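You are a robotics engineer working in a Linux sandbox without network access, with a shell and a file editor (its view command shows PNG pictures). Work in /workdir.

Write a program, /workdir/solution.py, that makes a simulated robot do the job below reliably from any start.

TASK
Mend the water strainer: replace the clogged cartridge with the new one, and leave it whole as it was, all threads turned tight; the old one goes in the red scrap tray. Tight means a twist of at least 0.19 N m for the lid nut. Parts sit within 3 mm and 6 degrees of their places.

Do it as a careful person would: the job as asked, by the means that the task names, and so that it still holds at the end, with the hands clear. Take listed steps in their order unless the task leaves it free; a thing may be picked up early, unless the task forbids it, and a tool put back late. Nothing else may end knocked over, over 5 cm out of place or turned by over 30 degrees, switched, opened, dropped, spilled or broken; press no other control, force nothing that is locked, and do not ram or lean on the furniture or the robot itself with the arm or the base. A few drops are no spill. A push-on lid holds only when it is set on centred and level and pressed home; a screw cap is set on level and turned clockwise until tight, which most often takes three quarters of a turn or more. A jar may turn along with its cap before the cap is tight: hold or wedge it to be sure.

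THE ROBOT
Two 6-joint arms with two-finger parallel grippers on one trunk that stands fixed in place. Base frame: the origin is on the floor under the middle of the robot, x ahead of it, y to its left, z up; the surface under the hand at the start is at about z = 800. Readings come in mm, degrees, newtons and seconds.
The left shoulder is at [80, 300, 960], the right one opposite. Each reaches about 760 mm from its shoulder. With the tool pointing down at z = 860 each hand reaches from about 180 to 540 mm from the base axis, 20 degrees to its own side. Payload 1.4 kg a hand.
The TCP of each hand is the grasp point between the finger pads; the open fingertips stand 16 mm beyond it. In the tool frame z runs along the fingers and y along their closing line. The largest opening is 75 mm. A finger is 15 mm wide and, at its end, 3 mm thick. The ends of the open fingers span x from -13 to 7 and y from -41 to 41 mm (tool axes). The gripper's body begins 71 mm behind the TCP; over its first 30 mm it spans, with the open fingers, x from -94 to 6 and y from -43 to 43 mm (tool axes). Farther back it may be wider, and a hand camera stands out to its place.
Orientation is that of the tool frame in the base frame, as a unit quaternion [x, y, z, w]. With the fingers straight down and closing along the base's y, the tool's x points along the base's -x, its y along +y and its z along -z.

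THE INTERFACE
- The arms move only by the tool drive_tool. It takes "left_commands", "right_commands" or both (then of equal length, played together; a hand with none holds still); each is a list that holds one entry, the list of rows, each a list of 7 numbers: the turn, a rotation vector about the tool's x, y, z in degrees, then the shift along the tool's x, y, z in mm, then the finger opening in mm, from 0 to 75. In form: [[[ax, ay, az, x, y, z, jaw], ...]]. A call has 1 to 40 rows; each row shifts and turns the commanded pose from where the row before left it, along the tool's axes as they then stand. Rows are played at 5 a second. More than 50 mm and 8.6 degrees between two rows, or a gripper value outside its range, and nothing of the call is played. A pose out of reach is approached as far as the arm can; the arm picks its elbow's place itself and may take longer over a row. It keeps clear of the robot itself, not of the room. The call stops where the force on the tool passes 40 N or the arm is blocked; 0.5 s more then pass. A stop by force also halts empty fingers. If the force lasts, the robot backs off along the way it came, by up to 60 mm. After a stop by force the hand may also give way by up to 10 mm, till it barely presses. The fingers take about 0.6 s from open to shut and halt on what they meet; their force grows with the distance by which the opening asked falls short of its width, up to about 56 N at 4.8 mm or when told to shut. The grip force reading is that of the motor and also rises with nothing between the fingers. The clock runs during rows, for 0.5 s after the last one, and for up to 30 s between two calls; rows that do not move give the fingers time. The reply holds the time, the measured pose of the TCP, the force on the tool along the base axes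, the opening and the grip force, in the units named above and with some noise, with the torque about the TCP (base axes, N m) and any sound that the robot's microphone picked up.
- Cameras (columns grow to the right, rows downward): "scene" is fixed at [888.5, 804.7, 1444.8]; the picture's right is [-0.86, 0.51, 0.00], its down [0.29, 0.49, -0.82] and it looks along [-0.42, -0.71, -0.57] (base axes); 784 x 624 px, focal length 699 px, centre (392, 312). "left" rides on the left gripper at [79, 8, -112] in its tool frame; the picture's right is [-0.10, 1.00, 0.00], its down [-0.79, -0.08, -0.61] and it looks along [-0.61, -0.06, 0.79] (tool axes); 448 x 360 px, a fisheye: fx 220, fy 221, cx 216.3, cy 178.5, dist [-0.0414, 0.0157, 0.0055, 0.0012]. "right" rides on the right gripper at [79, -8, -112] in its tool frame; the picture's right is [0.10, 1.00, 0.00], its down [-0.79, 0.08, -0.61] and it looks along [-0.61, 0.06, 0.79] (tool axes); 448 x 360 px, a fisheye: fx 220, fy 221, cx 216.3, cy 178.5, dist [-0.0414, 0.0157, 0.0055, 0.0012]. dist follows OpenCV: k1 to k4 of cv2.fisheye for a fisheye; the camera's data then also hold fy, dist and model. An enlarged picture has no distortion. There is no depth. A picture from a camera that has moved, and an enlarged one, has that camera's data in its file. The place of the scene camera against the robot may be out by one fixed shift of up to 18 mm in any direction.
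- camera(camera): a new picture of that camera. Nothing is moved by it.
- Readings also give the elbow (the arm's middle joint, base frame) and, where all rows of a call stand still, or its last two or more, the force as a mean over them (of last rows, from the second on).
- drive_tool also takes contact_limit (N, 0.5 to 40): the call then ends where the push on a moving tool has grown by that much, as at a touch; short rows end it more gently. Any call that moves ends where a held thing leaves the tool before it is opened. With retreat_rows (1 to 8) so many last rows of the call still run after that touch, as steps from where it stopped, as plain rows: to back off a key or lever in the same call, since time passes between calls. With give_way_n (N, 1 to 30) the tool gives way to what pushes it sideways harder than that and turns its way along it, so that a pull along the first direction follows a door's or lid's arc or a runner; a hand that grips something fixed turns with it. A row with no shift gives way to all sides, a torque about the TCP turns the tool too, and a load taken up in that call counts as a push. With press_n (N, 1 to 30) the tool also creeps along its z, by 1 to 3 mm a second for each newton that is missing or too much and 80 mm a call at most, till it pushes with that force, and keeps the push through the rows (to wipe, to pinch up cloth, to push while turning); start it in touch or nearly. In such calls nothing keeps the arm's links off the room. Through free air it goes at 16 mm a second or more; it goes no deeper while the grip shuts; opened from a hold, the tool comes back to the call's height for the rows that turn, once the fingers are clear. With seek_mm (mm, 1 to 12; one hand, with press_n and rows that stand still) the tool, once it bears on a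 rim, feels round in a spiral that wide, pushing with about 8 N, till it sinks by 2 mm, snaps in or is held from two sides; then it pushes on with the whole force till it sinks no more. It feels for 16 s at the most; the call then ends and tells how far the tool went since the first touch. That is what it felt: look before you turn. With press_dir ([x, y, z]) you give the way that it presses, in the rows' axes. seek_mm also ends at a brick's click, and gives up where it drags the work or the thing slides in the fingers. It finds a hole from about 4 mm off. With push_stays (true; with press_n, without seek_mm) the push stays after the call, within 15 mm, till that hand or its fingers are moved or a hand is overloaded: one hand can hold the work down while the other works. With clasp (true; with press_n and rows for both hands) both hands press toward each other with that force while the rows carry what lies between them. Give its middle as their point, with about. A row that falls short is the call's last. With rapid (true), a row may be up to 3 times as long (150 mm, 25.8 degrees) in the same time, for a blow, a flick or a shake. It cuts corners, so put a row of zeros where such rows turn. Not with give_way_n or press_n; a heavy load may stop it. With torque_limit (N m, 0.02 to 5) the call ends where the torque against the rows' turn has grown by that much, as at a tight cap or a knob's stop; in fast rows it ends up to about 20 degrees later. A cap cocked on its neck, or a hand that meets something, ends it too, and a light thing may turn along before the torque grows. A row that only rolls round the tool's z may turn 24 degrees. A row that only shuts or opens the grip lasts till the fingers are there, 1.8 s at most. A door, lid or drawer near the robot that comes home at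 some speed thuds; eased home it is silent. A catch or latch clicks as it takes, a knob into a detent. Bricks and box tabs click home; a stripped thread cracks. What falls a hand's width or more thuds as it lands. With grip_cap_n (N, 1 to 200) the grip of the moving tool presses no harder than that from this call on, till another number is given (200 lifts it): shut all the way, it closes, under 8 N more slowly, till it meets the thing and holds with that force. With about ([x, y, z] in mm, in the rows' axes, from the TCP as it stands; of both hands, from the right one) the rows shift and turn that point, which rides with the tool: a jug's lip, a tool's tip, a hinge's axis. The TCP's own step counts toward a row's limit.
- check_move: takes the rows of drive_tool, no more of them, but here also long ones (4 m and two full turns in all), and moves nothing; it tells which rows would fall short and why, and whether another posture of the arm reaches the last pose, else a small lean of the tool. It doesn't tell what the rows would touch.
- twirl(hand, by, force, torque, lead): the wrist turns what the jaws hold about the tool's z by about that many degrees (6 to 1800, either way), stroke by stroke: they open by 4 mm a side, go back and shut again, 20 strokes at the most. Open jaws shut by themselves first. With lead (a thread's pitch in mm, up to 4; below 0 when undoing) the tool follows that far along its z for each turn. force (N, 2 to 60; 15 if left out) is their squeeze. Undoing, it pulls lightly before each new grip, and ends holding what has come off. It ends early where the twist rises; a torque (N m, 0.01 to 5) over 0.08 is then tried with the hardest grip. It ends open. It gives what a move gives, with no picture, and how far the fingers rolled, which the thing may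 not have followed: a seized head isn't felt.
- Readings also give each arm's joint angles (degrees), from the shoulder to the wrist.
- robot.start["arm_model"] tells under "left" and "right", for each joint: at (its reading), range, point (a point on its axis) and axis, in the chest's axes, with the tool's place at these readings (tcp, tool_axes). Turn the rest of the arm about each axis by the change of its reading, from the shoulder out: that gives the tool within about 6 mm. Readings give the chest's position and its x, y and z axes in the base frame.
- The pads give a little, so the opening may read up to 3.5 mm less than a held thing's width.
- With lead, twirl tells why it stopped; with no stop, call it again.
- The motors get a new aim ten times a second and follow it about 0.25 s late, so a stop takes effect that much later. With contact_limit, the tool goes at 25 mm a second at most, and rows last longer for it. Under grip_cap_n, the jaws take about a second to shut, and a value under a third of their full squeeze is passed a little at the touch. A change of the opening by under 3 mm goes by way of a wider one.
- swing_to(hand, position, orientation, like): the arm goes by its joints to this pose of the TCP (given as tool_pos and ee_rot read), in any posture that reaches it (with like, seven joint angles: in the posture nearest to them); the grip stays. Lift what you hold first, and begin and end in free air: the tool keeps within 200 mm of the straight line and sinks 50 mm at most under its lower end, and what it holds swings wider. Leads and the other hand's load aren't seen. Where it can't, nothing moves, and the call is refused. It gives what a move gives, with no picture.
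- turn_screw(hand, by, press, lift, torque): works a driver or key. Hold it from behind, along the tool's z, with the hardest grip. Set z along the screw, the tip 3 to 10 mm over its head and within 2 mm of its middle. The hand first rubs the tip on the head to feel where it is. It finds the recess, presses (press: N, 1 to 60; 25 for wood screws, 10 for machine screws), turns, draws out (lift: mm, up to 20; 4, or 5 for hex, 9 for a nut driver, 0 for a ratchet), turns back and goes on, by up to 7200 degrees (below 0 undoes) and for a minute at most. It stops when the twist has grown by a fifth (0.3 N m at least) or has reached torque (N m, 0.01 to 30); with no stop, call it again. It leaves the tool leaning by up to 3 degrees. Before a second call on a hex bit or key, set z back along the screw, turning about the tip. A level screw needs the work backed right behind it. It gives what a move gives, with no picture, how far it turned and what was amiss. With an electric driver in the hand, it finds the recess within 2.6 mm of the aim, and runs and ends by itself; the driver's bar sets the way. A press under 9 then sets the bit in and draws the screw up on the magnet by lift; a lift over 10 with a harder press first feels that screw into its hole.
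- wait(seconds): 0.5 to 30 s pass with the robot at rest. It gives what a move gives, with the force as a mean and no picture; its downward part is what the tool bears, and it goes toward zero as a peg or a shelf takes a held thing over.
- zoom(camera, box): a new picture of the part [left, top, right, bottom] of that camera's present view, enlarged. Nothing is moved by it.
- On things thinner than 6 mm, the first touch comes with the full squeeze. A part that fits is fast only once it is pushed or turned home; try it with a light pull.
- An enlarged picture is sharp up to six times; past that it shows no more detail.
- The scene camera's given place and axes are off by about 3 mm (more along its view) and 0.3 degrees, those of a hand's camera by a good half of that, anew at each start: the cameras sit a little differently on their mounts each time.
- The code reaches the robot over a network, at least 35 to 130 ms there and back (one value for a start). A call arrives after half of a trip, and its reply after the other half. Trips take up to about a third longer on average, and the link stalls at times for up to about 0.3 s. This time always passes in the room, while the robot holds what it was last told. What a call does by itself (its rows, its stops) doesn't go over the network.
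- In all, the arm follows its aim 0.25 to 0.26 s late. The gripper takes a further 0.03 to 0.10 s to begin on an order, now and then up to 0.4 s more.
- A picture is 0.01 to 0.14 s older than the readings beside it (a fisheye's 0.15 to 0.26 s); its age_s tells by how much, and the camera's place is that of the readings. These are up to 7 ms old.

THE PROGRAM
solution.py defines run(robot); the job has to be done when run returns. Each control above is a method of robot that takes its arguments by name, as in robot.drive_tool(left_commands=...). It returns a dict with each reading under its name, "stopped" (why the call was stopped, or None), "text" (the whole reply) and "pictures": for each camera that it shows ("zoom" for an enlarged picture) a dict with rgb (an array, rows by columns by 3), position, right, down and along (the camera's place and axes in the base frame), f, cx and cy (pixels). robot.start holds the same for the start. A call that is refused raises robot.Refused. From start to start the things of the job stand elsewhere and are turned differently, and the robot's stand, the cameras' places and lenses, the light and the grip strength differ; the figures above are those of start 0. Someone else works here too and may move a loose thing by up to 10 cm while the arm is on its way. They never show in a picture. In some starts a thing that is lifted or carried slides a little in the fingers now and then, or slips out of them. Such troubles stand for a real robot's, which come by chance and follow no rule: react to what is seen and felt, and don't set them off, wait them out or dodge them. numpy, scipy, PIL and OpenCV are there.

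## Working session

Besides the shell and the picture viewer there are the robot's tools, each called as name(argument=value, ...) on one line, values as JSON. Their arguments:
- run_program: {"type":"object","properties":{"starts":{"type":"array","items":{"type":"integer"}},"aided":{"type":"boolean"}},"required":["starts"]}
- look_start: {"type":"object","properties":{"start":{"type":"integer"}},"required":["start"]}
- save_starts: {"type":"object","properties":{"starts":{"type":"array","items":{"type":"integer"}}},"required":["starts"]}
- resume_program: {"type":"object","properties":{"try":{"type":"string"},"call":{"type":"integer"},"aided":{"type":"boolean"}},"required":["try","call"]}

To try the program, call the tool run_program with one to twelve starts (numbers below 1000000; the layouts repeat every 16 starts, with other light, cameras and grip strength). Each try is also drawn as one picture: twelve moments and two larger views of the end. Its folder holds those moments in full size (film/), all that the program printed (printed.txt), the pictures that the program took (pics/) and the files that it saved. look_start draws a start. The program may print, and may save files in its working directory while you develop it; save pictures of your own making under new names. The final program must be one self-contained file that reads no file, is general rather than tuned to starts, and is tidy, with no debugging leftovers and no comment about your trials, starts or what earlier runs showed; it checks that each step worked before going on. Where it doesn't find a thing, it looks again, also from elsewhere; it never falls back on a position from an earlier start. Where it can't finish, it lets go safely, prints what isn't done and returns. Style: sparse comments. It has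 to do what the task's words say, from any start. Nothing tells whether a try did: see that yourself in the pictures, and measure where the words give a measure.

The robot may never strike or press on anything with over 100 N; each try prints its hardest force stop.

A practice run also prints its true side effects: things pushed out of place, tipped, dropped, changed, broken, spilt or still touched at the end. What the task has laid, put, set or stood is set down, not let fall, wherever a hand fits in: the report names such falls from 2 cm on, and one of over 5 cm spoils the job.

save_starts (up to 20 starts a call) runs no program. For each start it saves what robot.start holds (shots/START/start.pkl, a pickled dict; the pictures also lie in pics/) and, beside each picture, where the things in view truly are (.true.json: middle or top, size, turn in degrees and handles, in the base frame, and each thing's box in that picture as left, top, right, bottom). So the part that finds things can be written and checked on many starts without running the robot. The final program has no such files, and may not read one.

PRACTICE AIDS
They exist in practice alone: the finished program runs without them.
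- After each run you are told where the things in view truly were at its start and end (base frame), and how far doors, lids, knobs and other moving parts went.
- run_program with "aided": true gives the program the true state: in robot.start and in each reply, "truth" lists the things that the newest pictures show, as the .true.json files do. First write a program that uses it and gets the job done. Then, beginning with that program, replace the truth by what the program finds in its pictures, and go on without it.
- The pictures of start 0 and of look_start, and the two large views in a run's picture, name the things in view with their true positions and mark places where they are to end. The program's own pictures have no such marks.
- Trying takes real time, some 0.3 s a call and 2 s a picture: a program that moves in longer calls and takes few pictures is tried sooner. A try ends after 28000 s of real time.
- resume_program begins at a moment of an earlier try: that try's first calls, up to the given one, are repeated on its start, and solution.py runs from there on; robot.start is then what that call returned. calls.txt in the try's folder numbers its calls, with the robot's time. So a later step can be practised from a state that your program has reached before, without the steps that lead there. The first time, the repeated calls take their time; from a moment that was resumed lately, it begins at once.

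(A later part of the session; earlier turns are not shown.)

```bash
cd /workdir && cat src/d_job.py
```

```text
# ---------------------------------------------------------------- the job

LEAN = 10      # at this lean the wrist stands right over the pinch point
SWING = 95     # half a stroke on a nut, in degrees
THREAD = 1440  # degrees from home to free
TIGHT = .19    # N m
LEVEL = 888    # fingers and loads cross the bench above this height
STRAINER = (72, 28, 66)
PARK = {'right': hand_pose([245, -330, 995], 0, LEAN), 'left': hand_pose([235, 300, 1000], 0, LEAN)}
GATE = hand_pose([235, 80, 990], -20, LEAN)    # the left hand's way round the leaflet
LOOKOUTS = {'right': [([260, -110, 985], 10), ([270, -270, 985], 0), ([280, 20, 975], 30), ([370, -150, 960], 15)],
            'left': [([235, 80, 985], -20), ([260, -10, 975], -30), ([340, 60, 960], -10)]}
RETRY_OFFSETS = [(0, 0), (0, 0), (1.3, 0), (-1.3, 0), (0, 1.3), (0, -1.3)]


class Part:
    """A loose thing: half length, half width and height, how high and wide it is gripped, its seat's x and z."""

    def __init__(self, name, shape, guesses, size, pinch=0, width=0, seat=(0, 0), fitted=False, sag=0):
        self.name, self.shape, self.guesses, self.size = name, shape, guesses, size
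        self.pinch, self.width, self.seat, self.fitted, self.sag = pinch, width, seat, fitted, sag
        self.round = size[0] == size[1]
        self.T = None


class Nut(Part):
    def __init__(self, x):
        super().__init__('a nut', nut_shape, nut_guesses, (13, 13, 16), 11, 23.5, (x, LID_TOP), True)
        self.tight, self.turned = True, 0


class Job:
    def __init__(self, robot):
        self.right, self.left = self.arms = [Arm(robot, 'right'), Arm(robot, 'left')]
        self.arm, self.calibrated = None, set()
        self.strainer = Whereabouts(self.arms)
        self.bare = np.zeros(GRID.shape[:2], bool)
        self.nuts = [Nut(STUD_X), Nut(-STUD_X)]
        self.lid = Part('the lid', lid_shape, lid_guesses, (70, 26, 24), 18, 43.6, (0, BODY_TOP), True, .13)
        self.old = Part('the old cartridge', old_shape, old_guesses, (16, 16, 50), 45, 30.6, (0, WELL_FLOOR), True)
        self.new = Part('the new cartridge', new_shape, new_guesses, (16, 16, 50), 45, 30.4, (0, WELL_FLOOR))
        self.tray = Part('the tray', tray_shape, tray_guesses, (61, 60, 30))
        self.parts = [*self.nuts, self.lid, self.old, self.new, self.tray]
        self.held = self.grip = None

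    def steps(self):
        first, second = self.nuts
        return [('raise the hands', self.clear_start),
                ('find the parts', self.survey),
                ('take off the first nut', lambda: self.take_off_nut(first)),
                ('take off the second nut', lambda: self.take_off_nut(second)),
                ('take off the lid', self.take_off_lid),
                ('scrap the old cartridge', self.scrap_old),
                ('fit the new cartridge', self.fit_new),
                ('put the lid back', self.fit_lid),
                ('screw on the second nut', lambda: self.screw_on(second)),
                ('screw on the first nut', lambda: self.screw_on(first))]

    def on_strainer(self, x, z):
        return carry(self.strainer.T, [x, 0, z])

    def seat(self, part):
        return pose(self.on_strainer(*part.seat), self.strainer.T[:3, :3])

    def stations(self, part):
        """The lowest and the highest pinch point of the part's way in and out of the strainer."""
        return [self.on_strainer(part.seat[0], z + part.pinch) for z in (part.seat[1], 72)]

    @property
    def load(self):
        """The held part's pose."""
        return self.arm.frame @ self.grip

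    # ------------------------------------------------------------ getting about

    def clear_start(self):
        self.right.move(raised(self.right.T, max(0, 930 - self.right.pinch[2])), PARK['right'], step=30, still=0)
        left = self.left
        if left.pinch[2] < 970:
            heading, radius = left.heading(left.pinch), np.linalg.norm((left.pinch - left.shoulder)[:2])
            low, axis = raised(left.T, max(0, 915 - left.pinch[2])), left.shoulder * [1, 1, 0]
            last = -np.degrees(np.arcsin(min(1, (left.shoulder[1] - 100) / radius)))
            arc = [pose(axis + yawed(a - heading) @ (low[:3, 3] - axis), low[:3, :3])
                   for a in np.arange(heading, last, -4)]
            left.move(low, step=10)
            left.move(*arc, GATE, step=30, still=0)
        left.move(PARK['left'], step=30, still=0)

    def below_level(self, T):
        return LEVEL + (max(0, self.held.pinch - 12) if self.held else 0) - carry(T, PINCH)[2]

    def rise(self):
        lack = self.below_level(self.arm.T)
        if lack > 6:
            self.arm.move(self.arm.within_reach(raised(self.arm.T, lack + 3)), step=10, still=1)

    def travel(self, T, **options):
        """Goes up, across and down to the pose."""
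        self.rise()
        lack = self.below_level(T)
        above = self.arm.within_reach(raised(T, max(0, lack)))
        if lack > 6:
            self.arm.move(above, step=30, still=1, **options)
            self.arm.move(T, step=12)
        else:
            self.arm.move(above, step=30, **options)

    def stow(self):
        if self.arm:
            self.rise()
            self.arm.move(*[GATE] * (self.arm is self.left), PARK[self.arm.side], step=35, still=0)
            self.arm = None

    def use(self, arm):
        if arm is not self.arm:
            self.stow()
            self.arm = arm
            if arm is self.left:
                arm.move(GATE, step=35, still=0)
        if arm not in self.calibrated:
            self.seek_strainer(here=False)

    def apart(self, arm, points):
        """Whether the hand keeps clear of the other one, which is parked, at these points."""
        other = PARK['left' if arm is self.right else 'right']
        return np.linalg.norm(np.asarray(points)[..., :2] - other[:2, 3], axis=-1) > 210

    def choose(self, points, later=(), leans=(10, 15, 20, 25, 30, 35, 40)):
        """The arm and the least lean that reach all these points, and if possible the later ones too."""
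        def room(arm, lean, goals):
            return min(arm.room(arm.joints_for(hand_pose(p, arm.heading(p), lean))) if self.apart(arm, p) else -99
                       for p in goals)
        for goals, enough in [([*points, *later], 10), ([*points, *later], 0), (points, 10), (points, 0)]:
            for lean in leans:
                rooms = {arm: room(arm, lean, goals) for arm in self.arms}
                arm = max(rooms, key=lambda a: min(rooms[a], 15) + 3 * (a is self.arm and rooms[a] > enough))
                if rooms[arm] > enough:
                    log('choose', arm.side, lean, '%.1f' % rooms[arm], len(goals))  # DEV
                    return arm, lean
        raise Trouble('neither arm reaches the work')

    # ------------------------------------------------------------ looking

    def look(self, points=None):
        view = self.arm.look(points)
        if self.held:
            for dz in (-3, 3):
                view.cover(corners(raised(self.load, dz), self.held.size, 3))
        return view

    def overviews(self, here=True):
        """Whole pictures: from where the hand is, then from the lookouts."""
        for lookout in [None] * here + LOOKOUTS[self.arm.side]:
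            if lookout:
                self.travel(hand_pose(*lookout, 20))
            view = self.look()
            shot('over', view)  # DEV
            yield view

    def strainer_shape(self):
        return strainer_shape(self.lid.fitted, [nut.seat[0] for nut in self.nuts if nut.tight],
                              [nut.seat[0] for nut in self.nuts if nut.fitted and not nut.tight])

    def seek_strainer(self, here=True):
        shape = self.strainer_shape()
        for overview in self.overviews(here):
            for point in brass_patches(overview)[:3]:
                T = upright(point, self.strainer.x[2])
                view = self.look(corners(T, (85, 85, 66)))
                fit = locate(view, shape, T, (40, 40, 25, 5, 5, 90), 44, range(-90, 90, 10), (-18, 0, 18), 4)
                fit = locate(view, shape, fit.T, (15, 15, 15, 4, 4, 5), 8, (-3, 0, 3))
                shot('seek', view, fit); log('seek %.2f' % fit.score, fit.T[:3, 3], '%.1f %.1f' % (yaw_of(fit.T), tilt_of(fit.T)), tr('body'))  # DEV
                if fit.score > .62:
                    fit.spread *= 6
                    self.strainer.loosen(100)
                    self.strainer.update(self.arm, fit)
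                    self.calibrated.add(self.arm)
                    return
        raise Trouble('the strainer is not to be seen')

    def sight(self, reach=6):
        """Brings the strainer's place up to date with a picture from the hand."""
        for margin in (reach, 36):
            T = self.strainer.T
            view = self.look(corners(T, STRAINER, margin))
            spread = np.array([-1, 0, 1] if margin > 10 else [0])
            fit = locate(view, self.strainer_shape(), T, (15, 15, 15, 5, 5, 5), margin, 5 * spread, 10 * spread,
                         max(2.5, margin / 10))
            shot('s', view, fit); log('   sight %.2f' % fit.score, gap(T, fit.T), self.arm.mount, self.strainer.x)  # DEV
            if fit.score > .62:
                self.strainer.update(self.arm, fit)
                return view
        raise Trouble('the strainer is not where it was')

    def hover(self, target, **options):
        """Travels to a pose that is given against the strainer, and makes sure of it."""
        for _ in range(3):
            self.travel(target(), **options)
            self.sight(20)
            if np.linalg.norm(gap(self.arm.T, self.arm.within_reach(target()))[:3]) < 12:
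                return
        raise Trouble('the hand does not get over the strainer')

    def seated(self, part, view=None, play=4):
        """Whether a picture shows the part at its seat, or at most `play` above it."""
        T = self.seat(part)
        view = view or self.look(corners(T, part.size, 20))
        if part in (self.old, self.new):
            colour = view.colour(carry(T, [[x, y, z] for x in (-8, 0, 8) for y in (-8, 0, 8) for z in (42, 49)]))
            shot('seated', view); log('   seated', part.name, colour * 10)  # DEV
            return colour[BROWN] > .3 if part is self.old else colour[BRASS] < .25
        fit = locate(view, part.shape, raised(T, 2), (.7, .7, 4, 1, 1, 1), 1, lifts=(-2, 0, 2), step=1)
        shot('seated', view, fit); log('   seated', part.name, '%.2f' % fit.score, gap(T, fit.T), '%.0f' % getattr(part, 'turned', 0))  # DEV
        return fit.score > .42 and -5 < fit.T[2, 3] - T[2, 3] < play

    def examine(self, part, T, reach):
        """Fits the part's shape to an enlarged picture of the place T on the bench."""
        T = raised(upright(T[:3, 3], yaw_of(T)), 2 * (part is self.new))
        view = self.look(corners(T, part.size, reach))
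        turns = (0,) if part.round else range(-48, 48, 6) if reach > 15 else (-5, 0, 5)
        fit = locate(view, part.shape, T, (reach, reach, 4, 1.5, 1.5, .1 if part.round else 30), reach, turns,
                     (-8, 0, 8) if part.round else (0,), min(4, part.size[1] / 8))
        if part is self.new and view.colour(carry(fit.T, [[0, 0, z] for z in range(30, 51, 4)]))[BROWN] > .2:
            fit.score = 0
        shot('ex', view, fit); log('   examine', part.name, '%.2f' % fit.score, gap(T, fit.T), fit.T[:3, 3])  # DEV
        return fit

    def spot(self, part, overview):
        """Tries the likeliest places of the part in a whole picture."""
        others = [nut.T for nut in self.nuts if nut is not part and nut.T is not None]
        fits = []
        for T in part.guesses(overview, part.T)[:4]:
            if all(np.linalg.norm(gap(T, S)[:2]) > 18 for S in others):
                fits.append(self.examine(part, T, 16))
                if fits[-1].score > .62:
                    break
        best = max(fits, key=lambda fit: fit.score, default=None)
        if best and best.score > .52:
            part.T = best.T
            return True
        return False

    def find(self, part):
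        """Looks where the part was, then all round; tells whether it was still there."""
        if part.T is not None:
            fit = self.examine(part, part.T, 14)
            if fit.score > .5:
                part.T = fit.T
                return True
        for arm in [self.arm] + [a for a in self.arms if a is not self.arm and not self.held]:
            self.use(arm)
            if any(self.spot(part, overview) for overview in self.overviews()):
                log('FOUND', part.name, part.T[:3, 3], '%.0f' % yaw_of(part.T), tr(part.name[-3:], 'nuts'))  # DEV
                return False
        raise Trouble(part.name + ' is not to be seen')

    def holds(self, part):
        return abs(self.arm.width - part.width) < 4

    def check_hold(self):
        """Measures how the part lies in the fingers."""
        arm, part = self.arm, self.held
        if not self.holds(part):
            raise Trouble(part.name + ' is not in the fingers')
        view = arm.look(corners(self.load, part.size, 10))
        fits = []
        for tilt, reach in [(0, 6), (0, 10), (-12, 8), (12, 8)]:
            T = arm.frame @ pose(PINCH, rot([0, tilt, 0])) @ pose(-PINCH) @ self.grip
            sigma = reach / 2 * np.array([1, 1, 1, 1, 1, .03 if part.round else 1])
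            fits.append(locate(view, part.shape, T, sigma, reach, lifts=reach * np.array([-.7, 0, .7]), step=1.5))
            if fits[-1].score > .62:
                break
        fit = max(fits, key=lambda fit: fit.score - .08 * (fit is not fits[0]))
        shot('held', view, fit); log('   held', part.name, '%.2f' % fit.score, gap(self.load, fit.T), 'tilt %.1f' % tilt_of(fit.T), arm.width, len(fits))  # DEV
        if fit.score > .5:
            self.grip = inv(arm.frame) @ fit.T

    # ------------------------------------------------------------ picking up

    def clearance(self, part, points):
        """How far points on the bench lie from all else that the job has there; tall things count as wider."""
        things = [(self.strainer.T, (100, 26, 66))] + [(p.T, p.size) for p in self.parts if p is not part and p.T is not None]
        return np.min([distance_from(T, size, points) - .3 * max(0, size[2] - 16) for T, size in things], 0)

    def square_to(self, yaw, point, arm):
        """The hand heading at the point that closes the fingers along a thing with this heading."""
        return arm.heading(point) + wrap(yaw + 90 - arm.heading(point), 180)

    def lid_twist(self, arm):
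        """The hand's heading against the lid's when the lid is gripped on the strainer."""
        return self.square_to(self.strainer.x[2], self.on_strainer(0, 0), arm) - self.strainer.x[2]

    def facing(self, part, lean):
        """The hand heading for picking the part off the bench."""
        arm, point = self.arm, carry(part.T, [0, 0, part.pinch])
        heading = arm.heading(point)
        if part is self.lid:
< truncated lines 300-438 >
... / CELL * yawed(yaw)[:2, 0]
            room = np.min([np.roll(clear, np.int32(along * k), (0, 1)) for k in np.linspace(-1, 1, 5)], 0)
            handy = part.round or np.abs(wrap(yaw + self.lid_twist(arm) - bearing)) < 85
            worth = np.where(allowed & handy, np.minimum(room, part.size[1] + 30) - .04 * way - .03 * abs(turn), -99)
            cell = np.unravel_index(worth.argmax(), worth.shape)
            best.append((worth[cell], room[cell], upright(GRID[cell], yaw)))
        worth, room, T = max(best, key=lambda b: b[0])
        log('spot', part.name, T[:2, 3], '%.0f %.0f' % (yaw_of(T), room)); barepic(self, bare, T, part)  # DEV
        return T if worth > -99 and room > part.size[1] + 6 else None

    def park(self):
        """Sets the held part down on a bare piece of bench."""
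        arm, part = self.arm, self.held
        bare, T = self.bare.copy(), None
        for _ in range(3):
            spot = self.free_spot(part, arm, bare)
            if spot is None:
                break
            T = upright(spot[:3, 3], arm.heading(spot[:3, 3])) if part.round else spot
            self.travel(self.carrying(T[:3, 3] + UP * (LEVEL - TABLE - 10), yaw_of(T)))
            view = self.look()
            shot('spot', view)  # DEV
            taken = in_the_way(view, distance_from(T, part.size) < 12)
            if not taken.any():
                break
            bare &= ~taken
        if T is None:
            for overview in self.overviews():
                self.bare |= bare_bench(overview)
            raise Trouble('there is no room on the bench for ' + part.name)
        self.set_down(T[:3, 3], yaw_of(T))

    def insert(self, yaw, mouth, seat):
        """Lowers the held part into the strainer, from the height `mouth` to the height `seat`."""
        arm, part = self.arm, self.held
        x = part.seat[0]

        def goal(z):
            return self.carrying(self.on_strainer(x, z), yaw())

        def height():
            return self.load[2, 3] - TABLE

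        self.hover(lambda: goal(max(mouth + 20, 78)))
        for offset in RETRY_OFFSETS:
            self.check_hold()
            arm.move(goal(mouth + 8), step=8)
            for k in range(12):
                self.sight()
                foot, above = self.load[:3, 3], height() - mouth
                arc = arm.levers(foot)[:3, 1]
                error = self.on_strainer(x, 0)[:2] + offset - foot[:2] + arc[:2] / arc[2] * (above + 1)
                if not part.round:
                    error = np.r_[error, wrap(yaw() - yaw_of(self.load))]
                log('   servo', '%.1f' % above, error)  # DEV
                if not 1.5 < above < 13:
                    arm.dip(above - 7)
                elif np.linalg.norm(error) > .6 + .08 * k:
                    arm.nudge(foot, error)
                else:
                    break
            arm.dip(height() - max(seat, mouth - 9), 3)
            self.sight()
            log('dipped', '%.1f' % (height() - mouth), self.load[:3, 3] - self.on_strainer(x, 0), arm.force, tr(part.name[-3:], 'nuts'))  # DEV
            if height() < mouth - 4:
                if height() > seat + 2:
                    arm.move(goal(seat - 3), step=5)
                    self.sight()
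                log('lowered', '%.1f' % (height() - seat), self.load[:3, 3] - self.on_strainer(x, 0), arm.force)  # DEV
                if height() > seat + 2:
                    arm.dip(height() - seat + 4, 2)
                    self.sight()
                    log('pressed', '%.1f' % (height() - seat), self.load[:3, 3] - self.on_strainer(x, 0), arm.force)  # DEV
                if height() < seat + 3:
                    part.fitted = True
                    self.release()
                    return self.rise()
            arm.move(goal(mouth + 20), step=6)
            self.sight()
        raise Trouble(part.name + ' does not go in')

    def missing(self, part):
        """Notes that the part is not at its seat after all."""
        part.fitted, part.T = False, upright(self.seat(part)[:3, 3], self.strainer.x[2])
        return Trouble(part.name + ' is not in its place')

    # ------------------------------------------------------------ the nuts

    def on_nut(self, nut, angle, z=None):
        point = self.on_strainer(nut.seat[0], z or LID_TOP + 11.5 + np.clip(nut.turned, 0, THREAD) / 360)
        return hand_pose(point, self.arm.heading(point) + angle, LEAN)

    def hand_angle(self):
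        return wrap(yaw_of(self.arm.T) + 180 - self.arm.heading(self.arm.pinch))

    def roll(self, nut, to, per=8, **options):
        """Turns the hand about the stud to this angle from the arm's heading."""
        start = self.hand_angle()
        angles = np.linspace(start, to, int(abs(to - start) / per) + 2)[1:]
        self.arm.swivel([self.on_nut(nut, angle) for angle in angles], **options)

    def straddle(self, nut, start):
        """Puts the open fingers round a nut, after trying the stroke out above it."""
        self.use(self.choose(self.stations(nut), leans=[LEAN])[0])
        arm, seen = self.arm, False
        self.hover(lambda: self.on_nut(nut, 0, 84), jaw=44)
        for angle in (-start, 0, start):
            self.roll(nut, angle, 16, rapid=True, still=4)
            seen |= self.seated(nut, self.sight(), 9)
        nut.tight = False
        if not seen:
            raise self.missing(nut)
        arm.move(arm.within_reach(self.on_nut(nut, start), 4), jaw=41, step=8)
        self.settle_on(lambda: self.on_nut(nut, start), self.sight)
        self.shut_on(nut)

    def regrip(self, nut, start):
        self.arm.rest(41)
        self.strainer.loosen(.3)
        self.roll(nut, start, 16, rapid=True, still=4)
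        self.settle_on(lambda: self.on_nut(nut, start), self.sight, 2.2)
        self.shut_on(nut)

    def stroke(self, nut, to, **options):
        start = self.hand_angle()
        try:
            self.roll(nut, to, learn=False, still=1, **options)
        finally:
            nut.turned += self.hand_angle() - start
        log('stroke %.0f' % nut.turned, self.arm.width, self.seat(nut)[:3, 3] - self.arm.pinch, self.arm.force, self.arm.torque * 100, nut_truth(self, nut))  # DEV
        if not self.holds(nut):
            raise Trouble('the fingers slipped off a nut')

    def unscrew(self, nut):
        self.straddle(nut, -SWING)
        arm = self.arm
        for _ in range(14):
            if nut.turned + 2 * SWING < THREAD + 40:
                self.stroke(nut, SWING)
            else:
                before, grip = arm.pinch[2], inv(arm.frame) @ raised(self.seat(nut), 3.6)
                self.stroke(nut, SWING, draw=20)
                log('drawn', arm.pinch[2] - before, arm.force)  # DEV
                if arm.pinch[2] < before + 14:
                    arm.dip(arm.pinch[2] - before - 26, 2)
                log('lift', arm.pinch[2] - before, arm.force)  # DEV
                if arm.pinch[2] > before + 7:
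                    return self.take_up(nut, arm.frame @ grip)
            self.regrip(nut, -SWING)
        raise Trouble('a nut does not come off')

    def screw_on(self, nut):
        if not nut.fitted:
            if not self.held:
                self.fetch(nut, self.stations(nut))
            nut.turned = THREAD
            self.insert(lambda: self.arm.heading(self.seat(nut)[:3, 3]), STUD_TOP, LID_TOP + 4)
        self.straddle(nut, SWING)
        idle = [.06]
        while nut.turned > 45:
            if self.hand_angle() < 0:
                self.regrip(nut, SWING)
            to = max(-SWING, self.hand_angle() - nut.turned + 35)
            try:
                self.stroke(nut, to, press=4 * (nut.turned > THREAD - 500), torque_limit=.3)
            except Trouble:
                nut.turned = 0
                raise
            idle.append(self.arm.torque[2])
        self.tighten(nut, np.median(idle))

    def tighten(self, nut, idle):
        """Turns on in small steps till the twist is well over what the task asks."""
        arm, angle, firm = self.arm, self.hand_angle(), 0
        for _ in range(150):
            twist = arm.torque[2] - idle
            firm = firm + 1 if twist > TIGHT + .05 else 0
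            if firm > 5 or firm > 1 and twist > TIGHT + .14:
                break
            if angle < -SWING:
                self.regrip(nut, SWING)
                angle = self.hand_angle()
            angle -= np.clip((TIGHT + .16 - twist) / .03, 2.5, 12)
            self.stroke(nut, angle)
        else:
            raise Trouble('a nut does not come tight')
        arm.rest(44, 2)
        nut.turned = 0
        self.rise()
        for angle in (self.hand_angle(), 0, 45):
            self.roll(nut, angle, 16, rapid=True, still=3)
            if self.seated(nut, self.sight(), 2.5):
                nut.tight = True
                return
        raise Trouble('a nut is not down on the lid')

    # ------------------------------------------------------------ the other steps

    def survey(self):
        self.use(self.right)
        self.hover(lambda: hand_pose(self.on_strainer(0, 130), self.arm.heading(self.on_strainer(0, 0)), LEAN))
        self.bare |= bare_bench(self.look())
        for k, overview in enumerate(self.overviews(here=False)):
            self.bare |= bare_bench(overview)
            unseen = [part for part in (self.tray, self.new) if part.T is None and not self.spot(part, overview)]
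            if k >= 2 and not unseen:
                break
        for part in unseen:
            self.use(self.left)
            self.find(part)
        log('survey', self.tray.T[:3, 3], self.new.T[:3, 3], self.strainer.x, tr('tray', 'new c', 'body'))  # DEV
        # Room is kept for the lid before the nuts are put down.
        self.lid.T = self.free_spot(self.lid, self.choose(self.stations(self.lid))[0], self.bare)

    def take_off_nut(self, nut):
        if nut.fitted:
            self.unscrew(nut)
        if self.held:
            self.park()
        self.find(nut)

    def take_off_lid(self):
        if self.lid.fitted:
            self.lift_out(self.lid, 66)
        if self.held:
            self.park()
        self.find(self.lid)

    def over_tray(self, height):
        return self.tray.T[:3, 3] * [1, 1, 0] + [0, -12, TABLE + height]

    def scrapped(self):
        """Whether the old cartridge is seen in the tray."""
        view = self.look()
        layers, shown = view.plan(18)
        area = (layers[BROWN][shown & (distance_from(self.tray.T, (45, 45)) == 0)] > .25).sum() * CELL ** 2
        shot('tray', view); log('scrapped', area, tr('clog', 'tray'))  # DEV
        return area > 500

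    def scrap_old(self):
        later = [self.over_tray(z) for z in (48, 100)]
        if self.old.fitted:
            self.lift_out(self.old, 54, later)
        elif not self.held:
            self.use(self.choose(later)[0])
            self.travel(hand_pose(self.over_tray(110), self.arm.heading(later[0]) / 2, LEAN))
            self.find(self.tray)
            if self.scrapped():
                return
            self.fetch(self.old, later)
        for _ in range(4):
            yaw = self.arm.heading(self.over_tray(0)) / 2
            self.travel(self.carrying(self.over_tray(76), yaw))
            if self.find(self.tray):
                self.set_down(self.over_tray(3), yaw)
                if self.scrapped():
                    return
                break
        raise Trouble('the old cartridge is not in the tray')

    def fit_new(self):
        if not self.new.fitted:
            if not self.held:
                self.fetch(self.new, self.stations(self.new))
            self.insert(lambda: self.arm.heading(self.on_strainer(0, 0)), BODY_TOP, WELL_FLOOR)
        if not self.seated(self.new, self.sight()):
            raise self.missing(self.new)
        log(tr('new c', 'body'))  # DEV

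    def fit_lid(self):
        if not self.lid.fitted:
            if not self.held:
                self.fetch(self.lid, self.stations(self.lid))
            middle = self.on_strainer(0, 0)
            roll = wrap(yaw_of(self.carrying(middle, self.strainer.x[2])) + 180 - self.arm.heading(middle))
            self.insert(lambda: self.strainer.x[2] + 180 * (abs(roll) > 110), STUD_TOP, BODY_TOP)
        if not self.seated(self.lid, self.sight()):
            raise Trouble('the lid is not down on the strainer')
        log(tr('r lid', 'body'))  # DEV

    # ------------------------------------------------------------ trouble

    def come_free(self):
        """Takes stock of the fingers after a trouble and lifts the hand; returns a part that has slipped out."""
        lost = self.held if self.held and not self.holds(self.held) else None
        if lost:
            lost.T = upright(self.load[:3, 3], yaw_of(self.load))
            self.held, self.arm.sag = None, 0
            log('LOST', lost.name, self.load[:3, 3], tr(lost.name[-3:], 'nuts'))  # DEV
        if self.arm:
            if not self.held:
                self.arm.rest(max(self.arm.width, 44), 2)
            self.rise()
        for arm in self.arms:
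            if not arm.in_step:
                arm.resync()
        return lost

    def recover(self, afresh):
        """Gets ready for another try; `afresh` also gives up the present grip."""
        lost = self.come_free()
        if lost and np.linalg.norm(gap(lost.T, self.seat(lost))[:2]) < 20 and self.seated(lost, play=6):
            lost.T, lost.fitted = None, True
        if self.arm:
            self.seek_strainer()
        if afresh and self.held:
            self.park()

    def attempt(self, step, tries=7):
        """Does a step, trying again after trouble; returns the last trouble if it cannot be done."""
        for k in range(tries):
            try:
                if k:
                    self.recover(k in (3, 5))
                return step()
            except Exception as error:
                log('TROUBLE', repr(error), tb())  # DEV
                trouble = error
        return trouble

    def leave(self):
        """Puts down what is still held and takes the hand away."""
        for k in range(4):
            try:
                self.come_free()
                if self.held and k < 2:
                    self.park()
                elif self.held:
                    self.arm.dip(self.load[2, 3] - TABLE, 1)
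                    self.release()
                return self.stow()
            except Exception as error:
                print('While clearing away:', error)


def run(robot):
    robot = Spy(robot)  # DEV
    job = Job(robot)
    steps = job.steps()
    steps = dev_steps(job, steps)  # DEV
    for k, (name, step) in enumerate(steps):
        log('=====', name)  # DEV
        trouble = job.attempt(step)
        if trouble:
            print('Stopped: %s. Not done: %s.' % (trouble, ', '.join(name for name, _ in steps[k:])))
            break
    else:
        print('The strainer is mended.')
    job.leave()
    log('end', tr('nuts', 'r lid', 'body', 'cartridge'))  # DEV
```

```bash
cd /workdir && sed -n 296,442p src/d_job.py
```

```text
        """The hand heading for picking the part off the bench."""
        arm, point = self.arm, carry(part.T, [0, 0, part.pinch])
        heading = arm.heading(point)
        if part is self.lid:
            kept = yaw_of(part.T) + self.lid_twist(arm)
            return kept if abs(wrap(kept - heading)) < 105 else self.square_to(yaw_of(part.T), point, arm)

        def worth(yaw):
            fingers = point[:2] + np.outer((-1, 1), yawed(yaw)[:2, 1]) * (part.width / 2 + 18)
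            reached = arm.room(arm.joints_for(hand_pose(point, yaw, lean))) > 8
            return min(self.clearance(part, fingers).min(), 12) - .02 * abs(yaw - heading) + 30 * reached
        return max(heading + np.arange(-90, 91, 15), key=worth)

    def settle_on(self, target, look, tolerance=1.6):
        """Brings the open fingers to the target, by looking and correcting."""
        arm = self.arm

        def error():
            return carry(target(), PINCH) - arm.pinch

        for k in range(9):
            look()
            log('   settle', error())  # DEV
            if np.abs(error()).max() > 14:
                break
            grace = min(.3 * k, 1.5)
            level = abs(error()[2]) < 2.6 + grace
            if level and np.linalg.norm(error()[:2]) < tolerance + grace:
                return
            if k == 5 or k == 2 and not level:
                arm.move(arm.within_reach(raised(target(), 16), 4), step=8, still=1)
                arm.move(arm.within_reach(target(), 4), step=8)
                continue
            if not level:
                arm.dip(-error()[2])
            if np.linalg.norm(error()[:2]) > tolerance:
                arm.nudge(arm.pinch, error()[:2])
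        raise Trouble('the fingers do not get round the part')

    def take_up(self, part, T):
        """Notes that the part, whose pose is T, now rides with the hand."""
        if part.round:
            T = pose(T[:3, 3], yawed(yaw_of(self.arm.T) + 180))
        self.held, self.grip, self.arm.sag = part, inv(self.arm.frame) @ T, part.sag
        part.T, part.fitted = None, False

    def shut_on(self, part):
        self.arm.rest(0, 2)
        log('grasp', part.name, self.arm.width, self.arm.force)  # DEV
        if not self.holds(part):
            raise Trouble('the fingers missed ' + part.name)

    def fetch(self, part, later):
        """Picks the part off the bench, if possible with an arm that also reaches the later points."""
        def target(height):
            return hand_pose(carry(part.T, [0, 0, height]), yaw_of(part.T) + twist if twist else yaw, lean)

        def look():
            fit = self.examine(part, part.T, 10)
            if fit.score < .45:
                raise Trouble(part.name + ' is not where it was')
            part.T = fit.T

        if part.T is None:
            self.find(part)
        for _ in range(5):
            arm, lean = self.choose([carry(part.T, [0, 0, part.pinch + z]) for z in (0, 30)], later)
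            self.use(arm)
            yaw = self.facing(part, lean)
            twist = None if part.round else yaw - yaw_of(part.T)
            self.travel(target(LEVEL - TABLE), jaw=part.width + 26)
            if self.find(part):
                arm.move(arm.within_reach(target(part.size[2] + 20), 2), step=12)
                if self.find(part):
                    break
        else:
            raise Trouble(part.name + ' is not where it was')
        arm.move(target(part.pinch + 1), step=8)
        self.settle_on(lambda: target(part.pinch), look)
        self.shut_on(part)
        self.take_up(part, pose(part.T[:3, 3], yawed(yaw_of(part.T))))
        self.rise()

    def lift_out(self, part, jaw, later=()):
        """Draws the lid or the old cartridge straight up out of its seat."""
        def target(height):
            point = self.on_strainer(0, part.seat[1] + part.pinch + height)
            yaw = arm.heading(point) if part.round else self.square_to(self.strainer.x[2], point, arm)
            return hand_pose(point, yaw, lean)

        arm, lean = self.choose(self.stations(part), later)
        self.use(arm)
        self.hover(lambda: target(32), jaw=jaw)
        arm.move(target(1), step=8)
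        self.settle_on(lambda: target(0), self.sight)
        self.shut_on(part)
        self.take_up(part, self.seat(part))
        for height in (9, 25, 47) if part.round else (38,):
            arm.move(target(height), step=6)
            log('pull', arm.pinch - self.on_strainer(0, 0), arm.force, tr('clog', 'body'))  # DEV
        self.sight()
        self.check_hold()

    # ------------------------------------------------------------ putting down

    def carrying(self, point, yaw):
        """The hand pose that stands the held part upright at this point."""
        return pose(point, yawed(yaw)) @ inv(pose(self.arm.mount) @ self.grip)

    def release(self):
        part, self.held, self.arm.sag = self.held, None, 0
        self.arm.rest(rows=2)
        self.arm.rest(part.width + 18, 2)

    def set_down(self, point, yaw):
        arm, part = self.arm, self.held
        self.check_hold()
        arm.move(self.carrying(point, yaw), step=8)
        if self.load[2, 3] > point[2] + 2.5:
            arm.dip(self.load[2, 3] - point[2] + 1, 3)
        log('set', self.load[:3, 3], point, arm.force)  # DEV
        if self.load[2, 3] > point[2] + 7:
            self.bare &= distance_from(self.load, part.size) > 0
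            raise Trouble('something is in the way of ' + part.name)
        part.T = upright(self.load[:3, 3], yaw)
        self.release()
        self.rise()
        arm.rest(rows=2)

    def free_spot(self, part, arm, bare):
        """The pose on bare bench, within the arm's reach, that leaves most room round the part; None if too little."""
        rows = bare.sum(1)
        bench = bare & np.maximum.accumulate(rows > .4 * rows.max())[:, None]
        clear = np.minimum(cv2.distanceTransform(bench.astype(np.uint8), cv2.DIST_L2, 5) * CELL, self.clearance(part, GRID))
        radius = np.linalg.norm(GRID - arm.shoulder[:2], axis=-1)
        allowed = ((np.abs(radius - 350) < 120) & (np.abs(GRID[..., 0] - 335) < 120) &
                   (GRID[..., 1] < self.tray.T[1, 3] - 25) & self.apart(arm, GRID))
        way = np.linalg.norm(GRID - self.seat(part)[:2, 3], axis=-1)
        bearing = np.degrees(np.arctan2(*(GRID - arm.shoulder[:2]).T[::-1])).T
        best = []
        for turn in (0,) if part.round else range(-80, 81, 20):
            yaw = self.strainer.x[2] + turn
            along = (part.size[0] - part.size[1]) / CELL * yawed(yaw)[:2, 0]
            room = np.min([np.roll(clear, np.int32(along * k), (0, 1)) for k in np.linspace(-1, 1, 5)], 0)
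            handy = part.round or np.abs(wrap(yaw + self.lid_twist(arm) - bearing)) < 85
            worth = np.where(allowed & handy, np.minimum(room, part.size[1] + 30) - .04 * way - .03 * abs(turn), -99)
            cell = np.unravel_index(worth.argmax(), worth.shape)
```

```bash
cd /workdir && cat src/c_arm.py src/a_geom.py src/dev.py
```

```text
# ---------------------------------------------------------------- one arm

FRICTION = np.array([.3, 1.1, 1.05, .85, .55, .65])
PLAY = np.array([.16, .05, .05, .09, .14, .07])
HEAVY = np.array([0, 1, 1, 0, 0, 0], bool)
ELBOW_UP = np.array([0, 35, 70, 65, 90, 0.0])


class Arm:
    """Moves a hand to true poses, allowing for the joints' friction, play and offsets."""

    def __init__(self, robot, side):
        self.robot, self.side = robot, side
        self.chain = Chain(robot.start, side)
        self.shoulder = self.chain.points[0]
        self.bias, self.slack, self.mount = np.zeros(6), np.zeros(6), np.zeros(3)
        self.lag = {1: FRICTION.copy(), -1: -FRICTION}
        self.q = self.chain.q0.copy()
        self.take(robot.start)
        self.aim, self.anchor, self.in_step = self.q.copy(), self.q.copy(), True
        self.sag, self.sightings = 0, []
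        self.jaw = min(self.width, 75.0)
        self.lens = View(robot.start['pictures'][side], inv(self.read))
        self.camera_error(robot.start['pictures'][side])

    def take(self, reply):
        def get(name):
            return reply[f'{self.side}_{name}']
        self.reply = reply
        self.read = pose(get('tool_pos'), Rotation.from_quat(get('ee_rot')).as_matrix())
        joints = np.array(get('joint angles'))[Chain.MOVING]
        q = self.chain.inverse(self.read, joints)
        q = joints if q is None else q
        self.slack = np.clip(self.slack + q - self.q, -PLAY, PLAY)
        self.q, self.width = q, get('grip_width')
        self.force = np.array(reply.get(f'{self.side}_mean force', get('ft_force')))
        self.torque = np.array(get('ft_torque'))

    @property
    def T(self):
        return self.chain.forward(self.q + self.bias - self.slack)

    @property
    def pinch(self):
        return carry(self.T, PINCH)

    @property
    def frame(self):
        """The hand's pose as its camera has it."""
        return self.T @ pose(self.mount)

    def levers(self, point, q=None):
        """How a point riding on the hand shifts and turns for a degree of each joint."""
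        T, J = self.chain.forward((self.q if q is None else q) + self.bias, True)
        return np.vstack([J[:3] + np.radians(np.cross(J[3:].T, point - T[:3, 3])).T, J[3:]])

    def heading(self, point):
        return np.degrees(np.arctan2(point[1] - self.shoulder[1], point[0] - self.shoulder[0]))

    def joints_for(self, T, seed=None):
        """The readings at which the hand truly has this pose, or None."""
        if seed is None:
            heading, seed = self.heading(T[:3, 3]), ELBOW_UP.copy()
            seed[[0, 5]] = np.array([heading, wrap(heading + 180 - yaw_of(T))]) * np.sign(self.chain.axes[0][2])
        q = self.chain.inverse(T, seed + self.bias)
        return None if q is None else q - self.bias

    def room(self, q):
        """Degrees left to the nearest limit."""
        if q is None:
            return -99.0
        return min((q - self.chain.low).min(), (self.chain.high - q).min(), (q[2] - 20) / 2)

    def within_reach(self, T, room=6):
        """The pose, drawn toward the shoulder as far as is needed to keep the elbow bent."""
        inward = -2 * yawed(self.heading(T[:3, 3]))[:, 0]
        for k in range(80):
            if self.room(self.joints_for(shifted(T, k * inward))) > room:
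                return shifted(T, k * inward)
        raise Trouble('a pose is out of reach')

    def route(self, path):
        qs = [self.q]
        for T in path:
            qs.append(self.joints_for(T, qs[-1]))
            if self.room(qs[-1]) < -2:
                raise Trouble('a pose is out of reach')
        return qs[1:]

    def lead(self, q, way=np.zeros(6)):
        """The aim that brings the joints to q when they move this way; an idle shoulder and elbow keep their place."""
        lag = np.select([way > 0, way < 0], [self.lag[1], self.lag[-1]], (self.lag[1] + self.lag[-1]) / 2)
        aim = np.where(HEAVY & (way == 0), self.anchor, q) + lag + self.droop(q)
        return np.clip(aim, self.chain.low + .3, self.chain.high - .3)

    def droop(self, q):
        return self.sag * self.levers(carry(self.chain.forward(q + self.bias), PINCH), q)[2] if self.sag else 0

    def play(self, aims, jaw=None, **options):
        self.jaw = self.jaw if jaw is None else jaw
        rows, before = [], self.chain.forward(self.aim)
        for aim in aims:
            for T in line(before, self.chain.forward(aim), 45, 25 if options.get('rapid') else 8.4):
                step = inv(before) @ T
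                rows.append([float(v) for v in (*rotvec(step[:3, :3]), *step[:3, 3], self.jaw)])
                before = T
        self.aim = aims[-1]
        t0, q0 = NOW[0], self.q  # DEV
        for k in range(0, len(rows), 40):
            self.take(self.robot.drive_tool(**{f'{self.side}_commands': [rows[k:k + 40]]}, **options))
            if self.reply['stopped'] or 'out of reach' in self.reply['text']:
                log('STOP', self.reply['stopped'], self.reply['text'][:300], self.reply['text'][-300:])  # DEV
                self.aim, self.anchor, self.in_step = self.q.copy(), self.q.copy(), False
                raise Trouble('a move was stopped')
        note(self, q0, aims, t0, options)  # DEV
        if NOW[0] - t0 > len(rows) * .2 + 2.2: log('   SLOW', len(rows), '%.1f' % (NOW[0] - t0), self.q)  # DEV

    def drive(self, qs, still=3, learn=True, **options):
        """Runs through these joint readings, each aim leading by the friction of its joint."""
        way, run, last, aims = np.zeros(6), np.zeros(6), self.q.copy(), []
        for q in qs:
            moved = np.abs(q - last) > .2
            new = np.where(moved, np.sign(q - last), way)
            run = np.where(new == way, run, 0) + np.abs(q - last) * moved
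            way, last = new, np.where(moved, q, last)
            aims.append(self.lead(q + way * PLAY, way))
        self.play(aims + aims[-1:] * still, **options)
        self.anchor = np.where(way == 0, self.anchor, self.q)
        self.slack = np.where(run > 1.2, way * PLAY, self.slack)
        if learn and still > 1:
            for s in (1, -1):
                k = (way == s) & (run > 1.2)
                self.lag[s][k] += .3 * np.clip(self.aim - self.q - self.droop(self.q) - self.lag[s], -.8, .8)[k]

    def move(self, *poses, step=20.0, **options):
        path = [self.T]
        for T in poses:
            path += line(path[-1], T, step)
        self.drive(self.route(path[1:]), **options)

    def swivel(self, path, press=0, draw=0, **options):
        """Turns the hand about a pinch point with the wrist; the shoulder may press, or draw up toward the end."""
        q, qs, free = self.q.copy(), [], [0, 3, 4, 5]
        kept = np.eye(6)[[0, 1, 3, 5]]
        kept[2, 3:] = yawed(self.heading(self.pinch))[:, 0]
        up = np.eye(6)[1] / self.levers(self.pinch)[2, 1]
        for k, T in enumerate(path):
            q += up * draw / 8 * (k >= len(path) - 8)
            for _ in range(3):
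                now = self.chain.forward(q + self.bias)
                point = carry(now, PINCH)
                error = np.r_[carry(T, PINCH) - point, gap(now, T)[3:]]
                q[free] += np.linalg.solve(kept @ self.levers(point, q)[:, free], kept @ error)
            qs.append(q - up * press)
        self.drive(qs, **options)

    def dip(self, depth, tries=4):
        """Lowers the hand on a known arc by the shoulder alone, pushing a little harder while it falls short."""
        down = -np.eye(6)[1] / self.levers(self.pinch)[2, 1]
        goal, way = self.pinch[2] - depth, np.sign(depth)
        for k in range(tries):
            left = self.pinch[2] - goal + way * 3 * k
            self.drive([self.q + down * left * f for f in np.linspace(0, 1, int(abs(left) / 3) + 2)[1:]], learn=False)
            if way * (self.pinch[2] - goal) < 1.8:
                return

    def nudge(self, point, error):
        """Shifts a point on the hand by a small (x, y) or (x, y, turn) with the wrist alone."""
        n, before = len(error), self.q
        d = np.zeros(6)
        d[3:3 + n] = np.linalg.solve(self.levers(point)[[0, 1, 5][:n], 3:3 + n], error)
        way = np.sign(d) * (np.abs(d) > [9, 9, 9, .05, .05, .2])
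        d = np.where(way == 0, 0, d + way * PLAY - self.slack)
        push = self.lead(before + d, way)
        self.play([push] * 4 + [self.lead(before + d)])
        for s in (1, -1):
            stuck = s * (self.q - before) < np.minimum(.2, .4 * np.abs(d))
            change = np.where(stuck, s * .25, .4 * (before + d - self.q))
            self.lag[s] = np.clip(self.lag[s] + change * (way == s), s * FRICTION - .8, s * FRICTION + .8)
        log('   nudge', d[3:] * 10, (self.q - before) * 10, self.lag[1][3:] * 10, self.lag[-1][3:] * 10)  # DEV

    def rest(self, jaw=None, rows=1, **options):
        """Stops pushing: the aim goes to where the arm is."""
        self.play([self.lead(self.q)] * rows, jaw, **options)

    def resync(self):
        """After a stop the commanded pose is unknown; a swing to the present pose sets it anew."""
        q, read = self.q, self.read
        self.take(self.robot.swing_to(hand=self.side, position=read[:3, 3].tolist(),
                                      orientation=Rotation.from_matrix(read[:3, :3]).as_quat().tolist(),
                                      like=self.reply[f'{self.side}_joint angles']))
        self.aim, self.anchor, self.in_step = q, self.q.copy(), True

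    def camera_error(self, data):
        """The part of the camera's given place that does not ride with the hand, fitted over all its pictures."""
        self.sightings.append(np.c_[np.eye(3), self.read[:3, :3], data['position'] - self.read[:3, 3]])
        rows = np.vstack(self.sightings)
        weights = np.ones(len(rows))
        for _ in range(3):
            A = np.vstack([rows * weights[:, None], .2 * np.eye(3, 7)])
            x = np.linalg.lstsq(A[:, :6], A[:, 6], rcond=None)[0]
            weights = 1 / np.hypot(1, (rows[:, :6] @ x - rows[:, 6]) / .4)
        if np.abs(rows[-3:, :6] @ x - rows[-3:, 6]).max() > .7: log('   MOVING', rows[-3:, :6] @ x - rows[-3:, 6], x)  # DEV
        return x[:3]

    def look(self, points=None):
        """A picture from the hand, enlarged on the points if any are given."""
        if points is not None:
            u = self.lens.project(carry(inv(self.T), points))
            h, w = self.lens.mask.shape
            half = np.clip(np.ptp(u, axis=0).max() / 2 + 4, 32, 115)
            x, y = np.clip((u.min(0) + u.max(0)) / 2, [half + 40, half], [w - 40 - half, h - half])
            box = [int(v) for v in (x - half, y - half, x + half, y + half)]
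            data = self.robot.zoom(camera=self.side, box=box)['pictures']['zoom']
        else:
            data = self.robot.camera(camera=self.side)['pictures'][self.side]
        view = View(data, self.frame @ inv(self.read) @ pose(-self.camera_error(data)))
        view.cover_fingers(self.T, self.width)
        return view


class Whereabouts:
    """Kalman filter for each arm's joint offsets and camera mount, and the strainer's x, y and heading."""

    def __init__(self, arms):
        self.arms, self.x = arms, np.array([420, 0, -90.0])
        self.P = np.diag([0] * 6 + [1.2] * 3 + [0] * 6 + [1.2] * 3 + [200, 200, 90.0]) ** 2
        for k, arm in enumerate(arms):
            spread = inv(arm.chain.forward(ELBOW_UP, True)[1]) @ np.diag([6, 6, 4, 3, 3, 3.0])
            self.P[9 * k:9 * k + 6, 9 * k:9 * k + 6] = spread @ spread.T

    @property
    def T(self):
        return pose([*self.x[:2], TABLE], yawed(self.x[2]))

    def loosen(self, mm):
        self.P[18:, 18:] += np.diag([mm, mm, .7 * mm]) ** 2

    def update(self, arm, fit):
        """Takes in the strainer's pose as a picture from this arm gave it."""
        k = 9 * self.arms.index(arm)
        in_hand = inv(arm.frame) @ fit.T
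        self.P[k:k + 6, k:k + 6] += np.diag([.1, .07, .07, .1, .1, .1]) ** 2
        prior, shift = np.r_[np.concatenate([np.r_[a.bias, a.mount] for a in self.arms]), self.x], np.zeros(21)
        for step in range(5):
            seen = arm.frame @ in_hand
            H = np.zeros((6, 21))
            H[:, k:k + 6] = -arm.levers(seen[:3, 3])
            H[:3, k + 6:k + 9] = -arm.T[:3, :3]
            H[[0, 1, 5], [18, 19, 20]] = 1
            weight = inv(H @ self.P @ H.T + fit.spread + .01 * np.eye(6))
            off = np.r_[seen[:3, 3] - self.T[:3, 3], rotvec(seen[:3, :3] @ yawed(-yaw_of(seen)))[:2],
                        wrap(yaw_of(seen) - self.x[2])] + H @ shift
            if step == 0 and off @ weight @ off > 30:
                log('   gate', off, off @ weight @ off)  # DEV
                self.loosen(np.abs(off[[0, 1, 5]]).max() * 2)
                self.P[k:k + 6, k:k + 6] += np.eye(6) * (np.abs(off[2:5]).max() / 5) ** 2
                continue
            gain = self.P @ H.T @ weight
            shift = gain @ off
            first, second = self.arms
            first.bias, first.mount, second.bias, second.mount, self.x = np.split(prior + shift, [6, 9, 15, 18])
        self.P -= gain @ H @ self.P
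import cv2
import numpy as np
from scipy.ndimage import map_coordinates
from scipy.spatial.transform import Rotation

TABLE = 800.0
UP = np.array([0, 0, 1.0])


class Trouble(Exception):
    """A step that could not be done."""


# ---------------------------------------------------------------- geometry

def rot(v):
    return cv2.Rodrigues(np.radians(np.asarray(v, float)))[0]


def rotvec(R):
    return Rotation.from_matrix(R).as_rotvec(degrees=True)


def yawed(angle):
    return rot([0, 0, angle])


def yaw_of(R):
    return np.degrees(np.arctan2(R[1, 0], R[0, 0]))


def tilt_of(R):
    return np.degrees(np.arccos(np.clip(R[2, 2], -1, 1)))


def wrap(angle, period=360):
    return (angle + period / 2) % period - period / 2


def pose(p=(0, 0, 0), R=np.eye(3)):
    T = np.eye(4)
    T[:3, :3], T[:3, 3] = R, p
    return T


def upright(point, yaw=0):
    """The pose of a thing that stands on the bench below the point."""
    return pose([point[0], point[1], TABLE], yawed(yaw))


def carry(T, points):
    return np.asarray(points, float) @ T[:3, :3].T + T[:3, 3]


def shifted(T, d):
    return pose(T[:3, 3] + d, T[:3, :3])


def raised(T, dz):
    return shifted(T, UP * dz)


def gap(A, B):
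    """The shift and turn, in base axes, that take pose A to pose B."""
    return np.r_[B[:3, 3] - A[:3, 3], rotvec(B[:3, :3] @ A[:3, :3].T)]


def line(A, B, step=20.0, turn=6.0):
    d = gap(A, B)
    n = int(max(1, np.ceil(np.linalg.norm(d[:3]) / step), np.ceil(np.linalg.norm(d[3:]) / turn)))
    return [pose(A[:3, 3] + d[:3] * k / n, rot(d[3:] * k / n) @ A[:3, :3]) for k in range(1, n + 1)]


PINCH = np.array([0, 0, 10.0])


def hand_pose(point, yaw, lean):
    """Fingers down at `point`, their tips leaning toward the heading `yaw`."""
    R = yawed(yaw) @ rot([0, -lean, 0]) @ np.diag([-1.0, 1, -1])
    return pose(np.asarray(point, float) - R @ PINCH, R)


inv = np.linalg.inv


class Chain:
    """The six moving joints of one arm."""
    MOVING = [0, 1, 3, 4, 5, 6]

    def __init__(self, start, side):
        model = start['arm_model'][side]
        chest = pose(start['chest position'], np.array(start['chest axes']).T)
        self.q0 = np.array(model['at'])[self.MOVING]
        self.low, self.high = np.array(model['range'])[self.MOVING].T
        self.points = carry(chest, np.array(model['point'])[self.MOVING])
        axes = np.array(model['axis'])[self.MOVING] @ chest[:3, :3].T
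        self.axes = axes / np.linalg.norm(axes, axis=1)[:, None]
        tool = Rotation.from_matrix(chest[:3, :3] @ np.array(model['tool_axes']).T).as_matrix()
        self.tool = pose(carry(chest, model['tcp']), tool)

    def forward(self, q, jacobian=False):
        R, t, axes, points = np.eye(3), np.zeros(3), [], []
        for axis, point, angle in zip(self.axes, self.points, q - self.q0):
            axes.append(R @ axis)
            points.append(R @ point + t)
            R = R @ rot(axis * angle)
            t = points[-1] - R @ point
        T = pose(t, R) @ self.tool
        if not jacobian:
            return T
        return T, np.vstack([np.radians(np.cross(axes, T[:3, 3] - points)).T, np.transpose(axes)])

    def inverse(self, T, q):
        for _ in range(30):
            now, J = self.forward(q, True)
            e = gap(now, T)
            if np.abs(e).max() < .01:
                return q
            d = np.linalg.solve(J.T @ J + 1e-3 * np.eye(6), J.T @ e)
            q = q + d * min(1, 25 / np.abs(d).max())
            q[2] = max(q[2], 13.0)
        return None

# ---- development hooks
import pickle, os, time
np.set_printoptions(linewidth=200, suppress=True, precision=1)
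_out = open('out.txt', 'w', buffering=1); _n = [0]; CALLS = [0]; TRUTH = {}; NOW = [0]
def log(*a): print('[%d|%.0f]' % (CALLS[0], NOW[0]), *a, file=_out)
def shot(tag, view, *fits):
    im = view.rgb.copy()
    cs, _ = cv2.findContours(view.mask, cv2.RETR_LIST, cv2.CHAIN_APPROX_SIMPLE); cv2.drawContours(im, cs, -1, (0, 255, 255), 1)
    for f in fits:
        for u, h in zip(f.u, f.hits):
            if np.abs(u).max() < 3000: cv2.circle(im, (int(u[0] * 16 - 8), int(u[1] * 16 - 8)), 9, (0, 255, 0) if h > .4 else (255, 0, 0), -1, cv2.LINE_AA, 4)
    cv2.putText(im, '%d %s ' % (CALLS[0], tag) + ' '.join('%.2f' % f.score for f in fits), (5, 18), 0, .6, (255, 255, 0), 2)
    os.makedirs('dbg', exist_ok=True); _n[0] += 1
    cv2.imwrite('dbg/%03d_%d_%s.jpg' % (_n[0], CALLS[0], tag), im[..., ::-1], [cv2.IMWRITE_JPEG_QUALITY, 92])
    d = {k: v for k, v in view.__dict__.items() if k != 'layers'}
    pickle.dump((d, [f.T for f in fits], dict(TRUTH)), open('dbg/%03d_%d_%s.pkl' % (_n[0], CALLS[0], tag), 'wb'))
class Spy:
    def __init__(s, robot): s._r = robot; s.start = robot.start; s.Refused = robot.Refused; s.note(robot.start)
    def note(s, r):
        NOW[0] = r.get('t', NOW[0])
        if 'truth' in r:
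            nuts = [o for o in r['truth'] if o['name'] == 'lid nut']
            TRUTH.update({o['name']: o for o in r['truth']}); TRUTH['nuts'] = nuts
    def __getattr__(s, name):
        def call(**k):
            r = getattr(s._r, name)(**k); CALLS[0] += 1; s.note(r)
            for l in r.get('text', '').split('\n'):
                if any(w in l for w in ('sound', 'thud', 'crack', 'click')): log('SOUND', l[:150])
            return r
        return call
def tr(*names):
    out = []
    for n in names:
        for o in (TRUTH.get('nuts', []) if n == 'nuts' else [TRUTH[k] for k in TRUTH if n in k and k != 'nuts' and 'centre' in TRUTH[k]]):
            out.append('%s %s y%d t%d' % (o['name'][-8:], [int(v) for v in o['centre']], o['yaw'], o['tilt']))
    return ' | '.join(out)
import traceback
def tb(): return ' < '.join('%s:%d' % (f.name, f.lineno) for f in traceback.extract_tb(__import__('sys').exc_info()[2])[:0:-1])
def nut_truth(job, nut):
    c = job.seat(nut)[:3, 3]; n = TRUTH.get('nuts')
    if not n: return ''
    o = min(n, key=lambda o: np.hypot(*(o['centre'][:2] - c[:2]))); return '%s y%d t%d' % ([int(v) for v in o['centre']], o['yaw'], o['tilt'])
def barepic(job, bare, T, part):
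    im = np.dstack([bare * 120] * 3).astype(np.uint8)
    im[distance_from(job.strainer.T, (100, 26)) <= 0] = (0, 200, 255)
    for o in job.parts:
        if o.T is not None: im[distance_from(o.T, o.size) <= 0] = (255, 255, 255)
    im[distance_from(T, part.size) <= 0] = (0, 255, 0)
    os.makedirs('dbg', exist_ok=True); _n[0] += 1; cv2.imwrite('dbg/%03d_%d_map.jpg' % (_n[0], CALLS[0]), im[::-1, ::-1])
_notes = open('notes.pkl', 'wb')
def note(arm, q0, aims, t0, options):
    who = [f.name for f in traceback.extract_stack()[-6:-2]]
    pickle.dump(dict(call=CALLS[0], t0=t0, t=NOW[0], side=arm.side, q0=q0, aims=np.array(aims), q=arm.q, force=arm.force, torque=arm.torque, width=arm.width, jaw=arm.jaw, options=options, who=who, up=arm.lag[1].copy(), down=arm.lag[-1].copy(), joints=arm.reply[arm.side + '_joint angles'], read=arm.read), _notes); _notes.flush()
```

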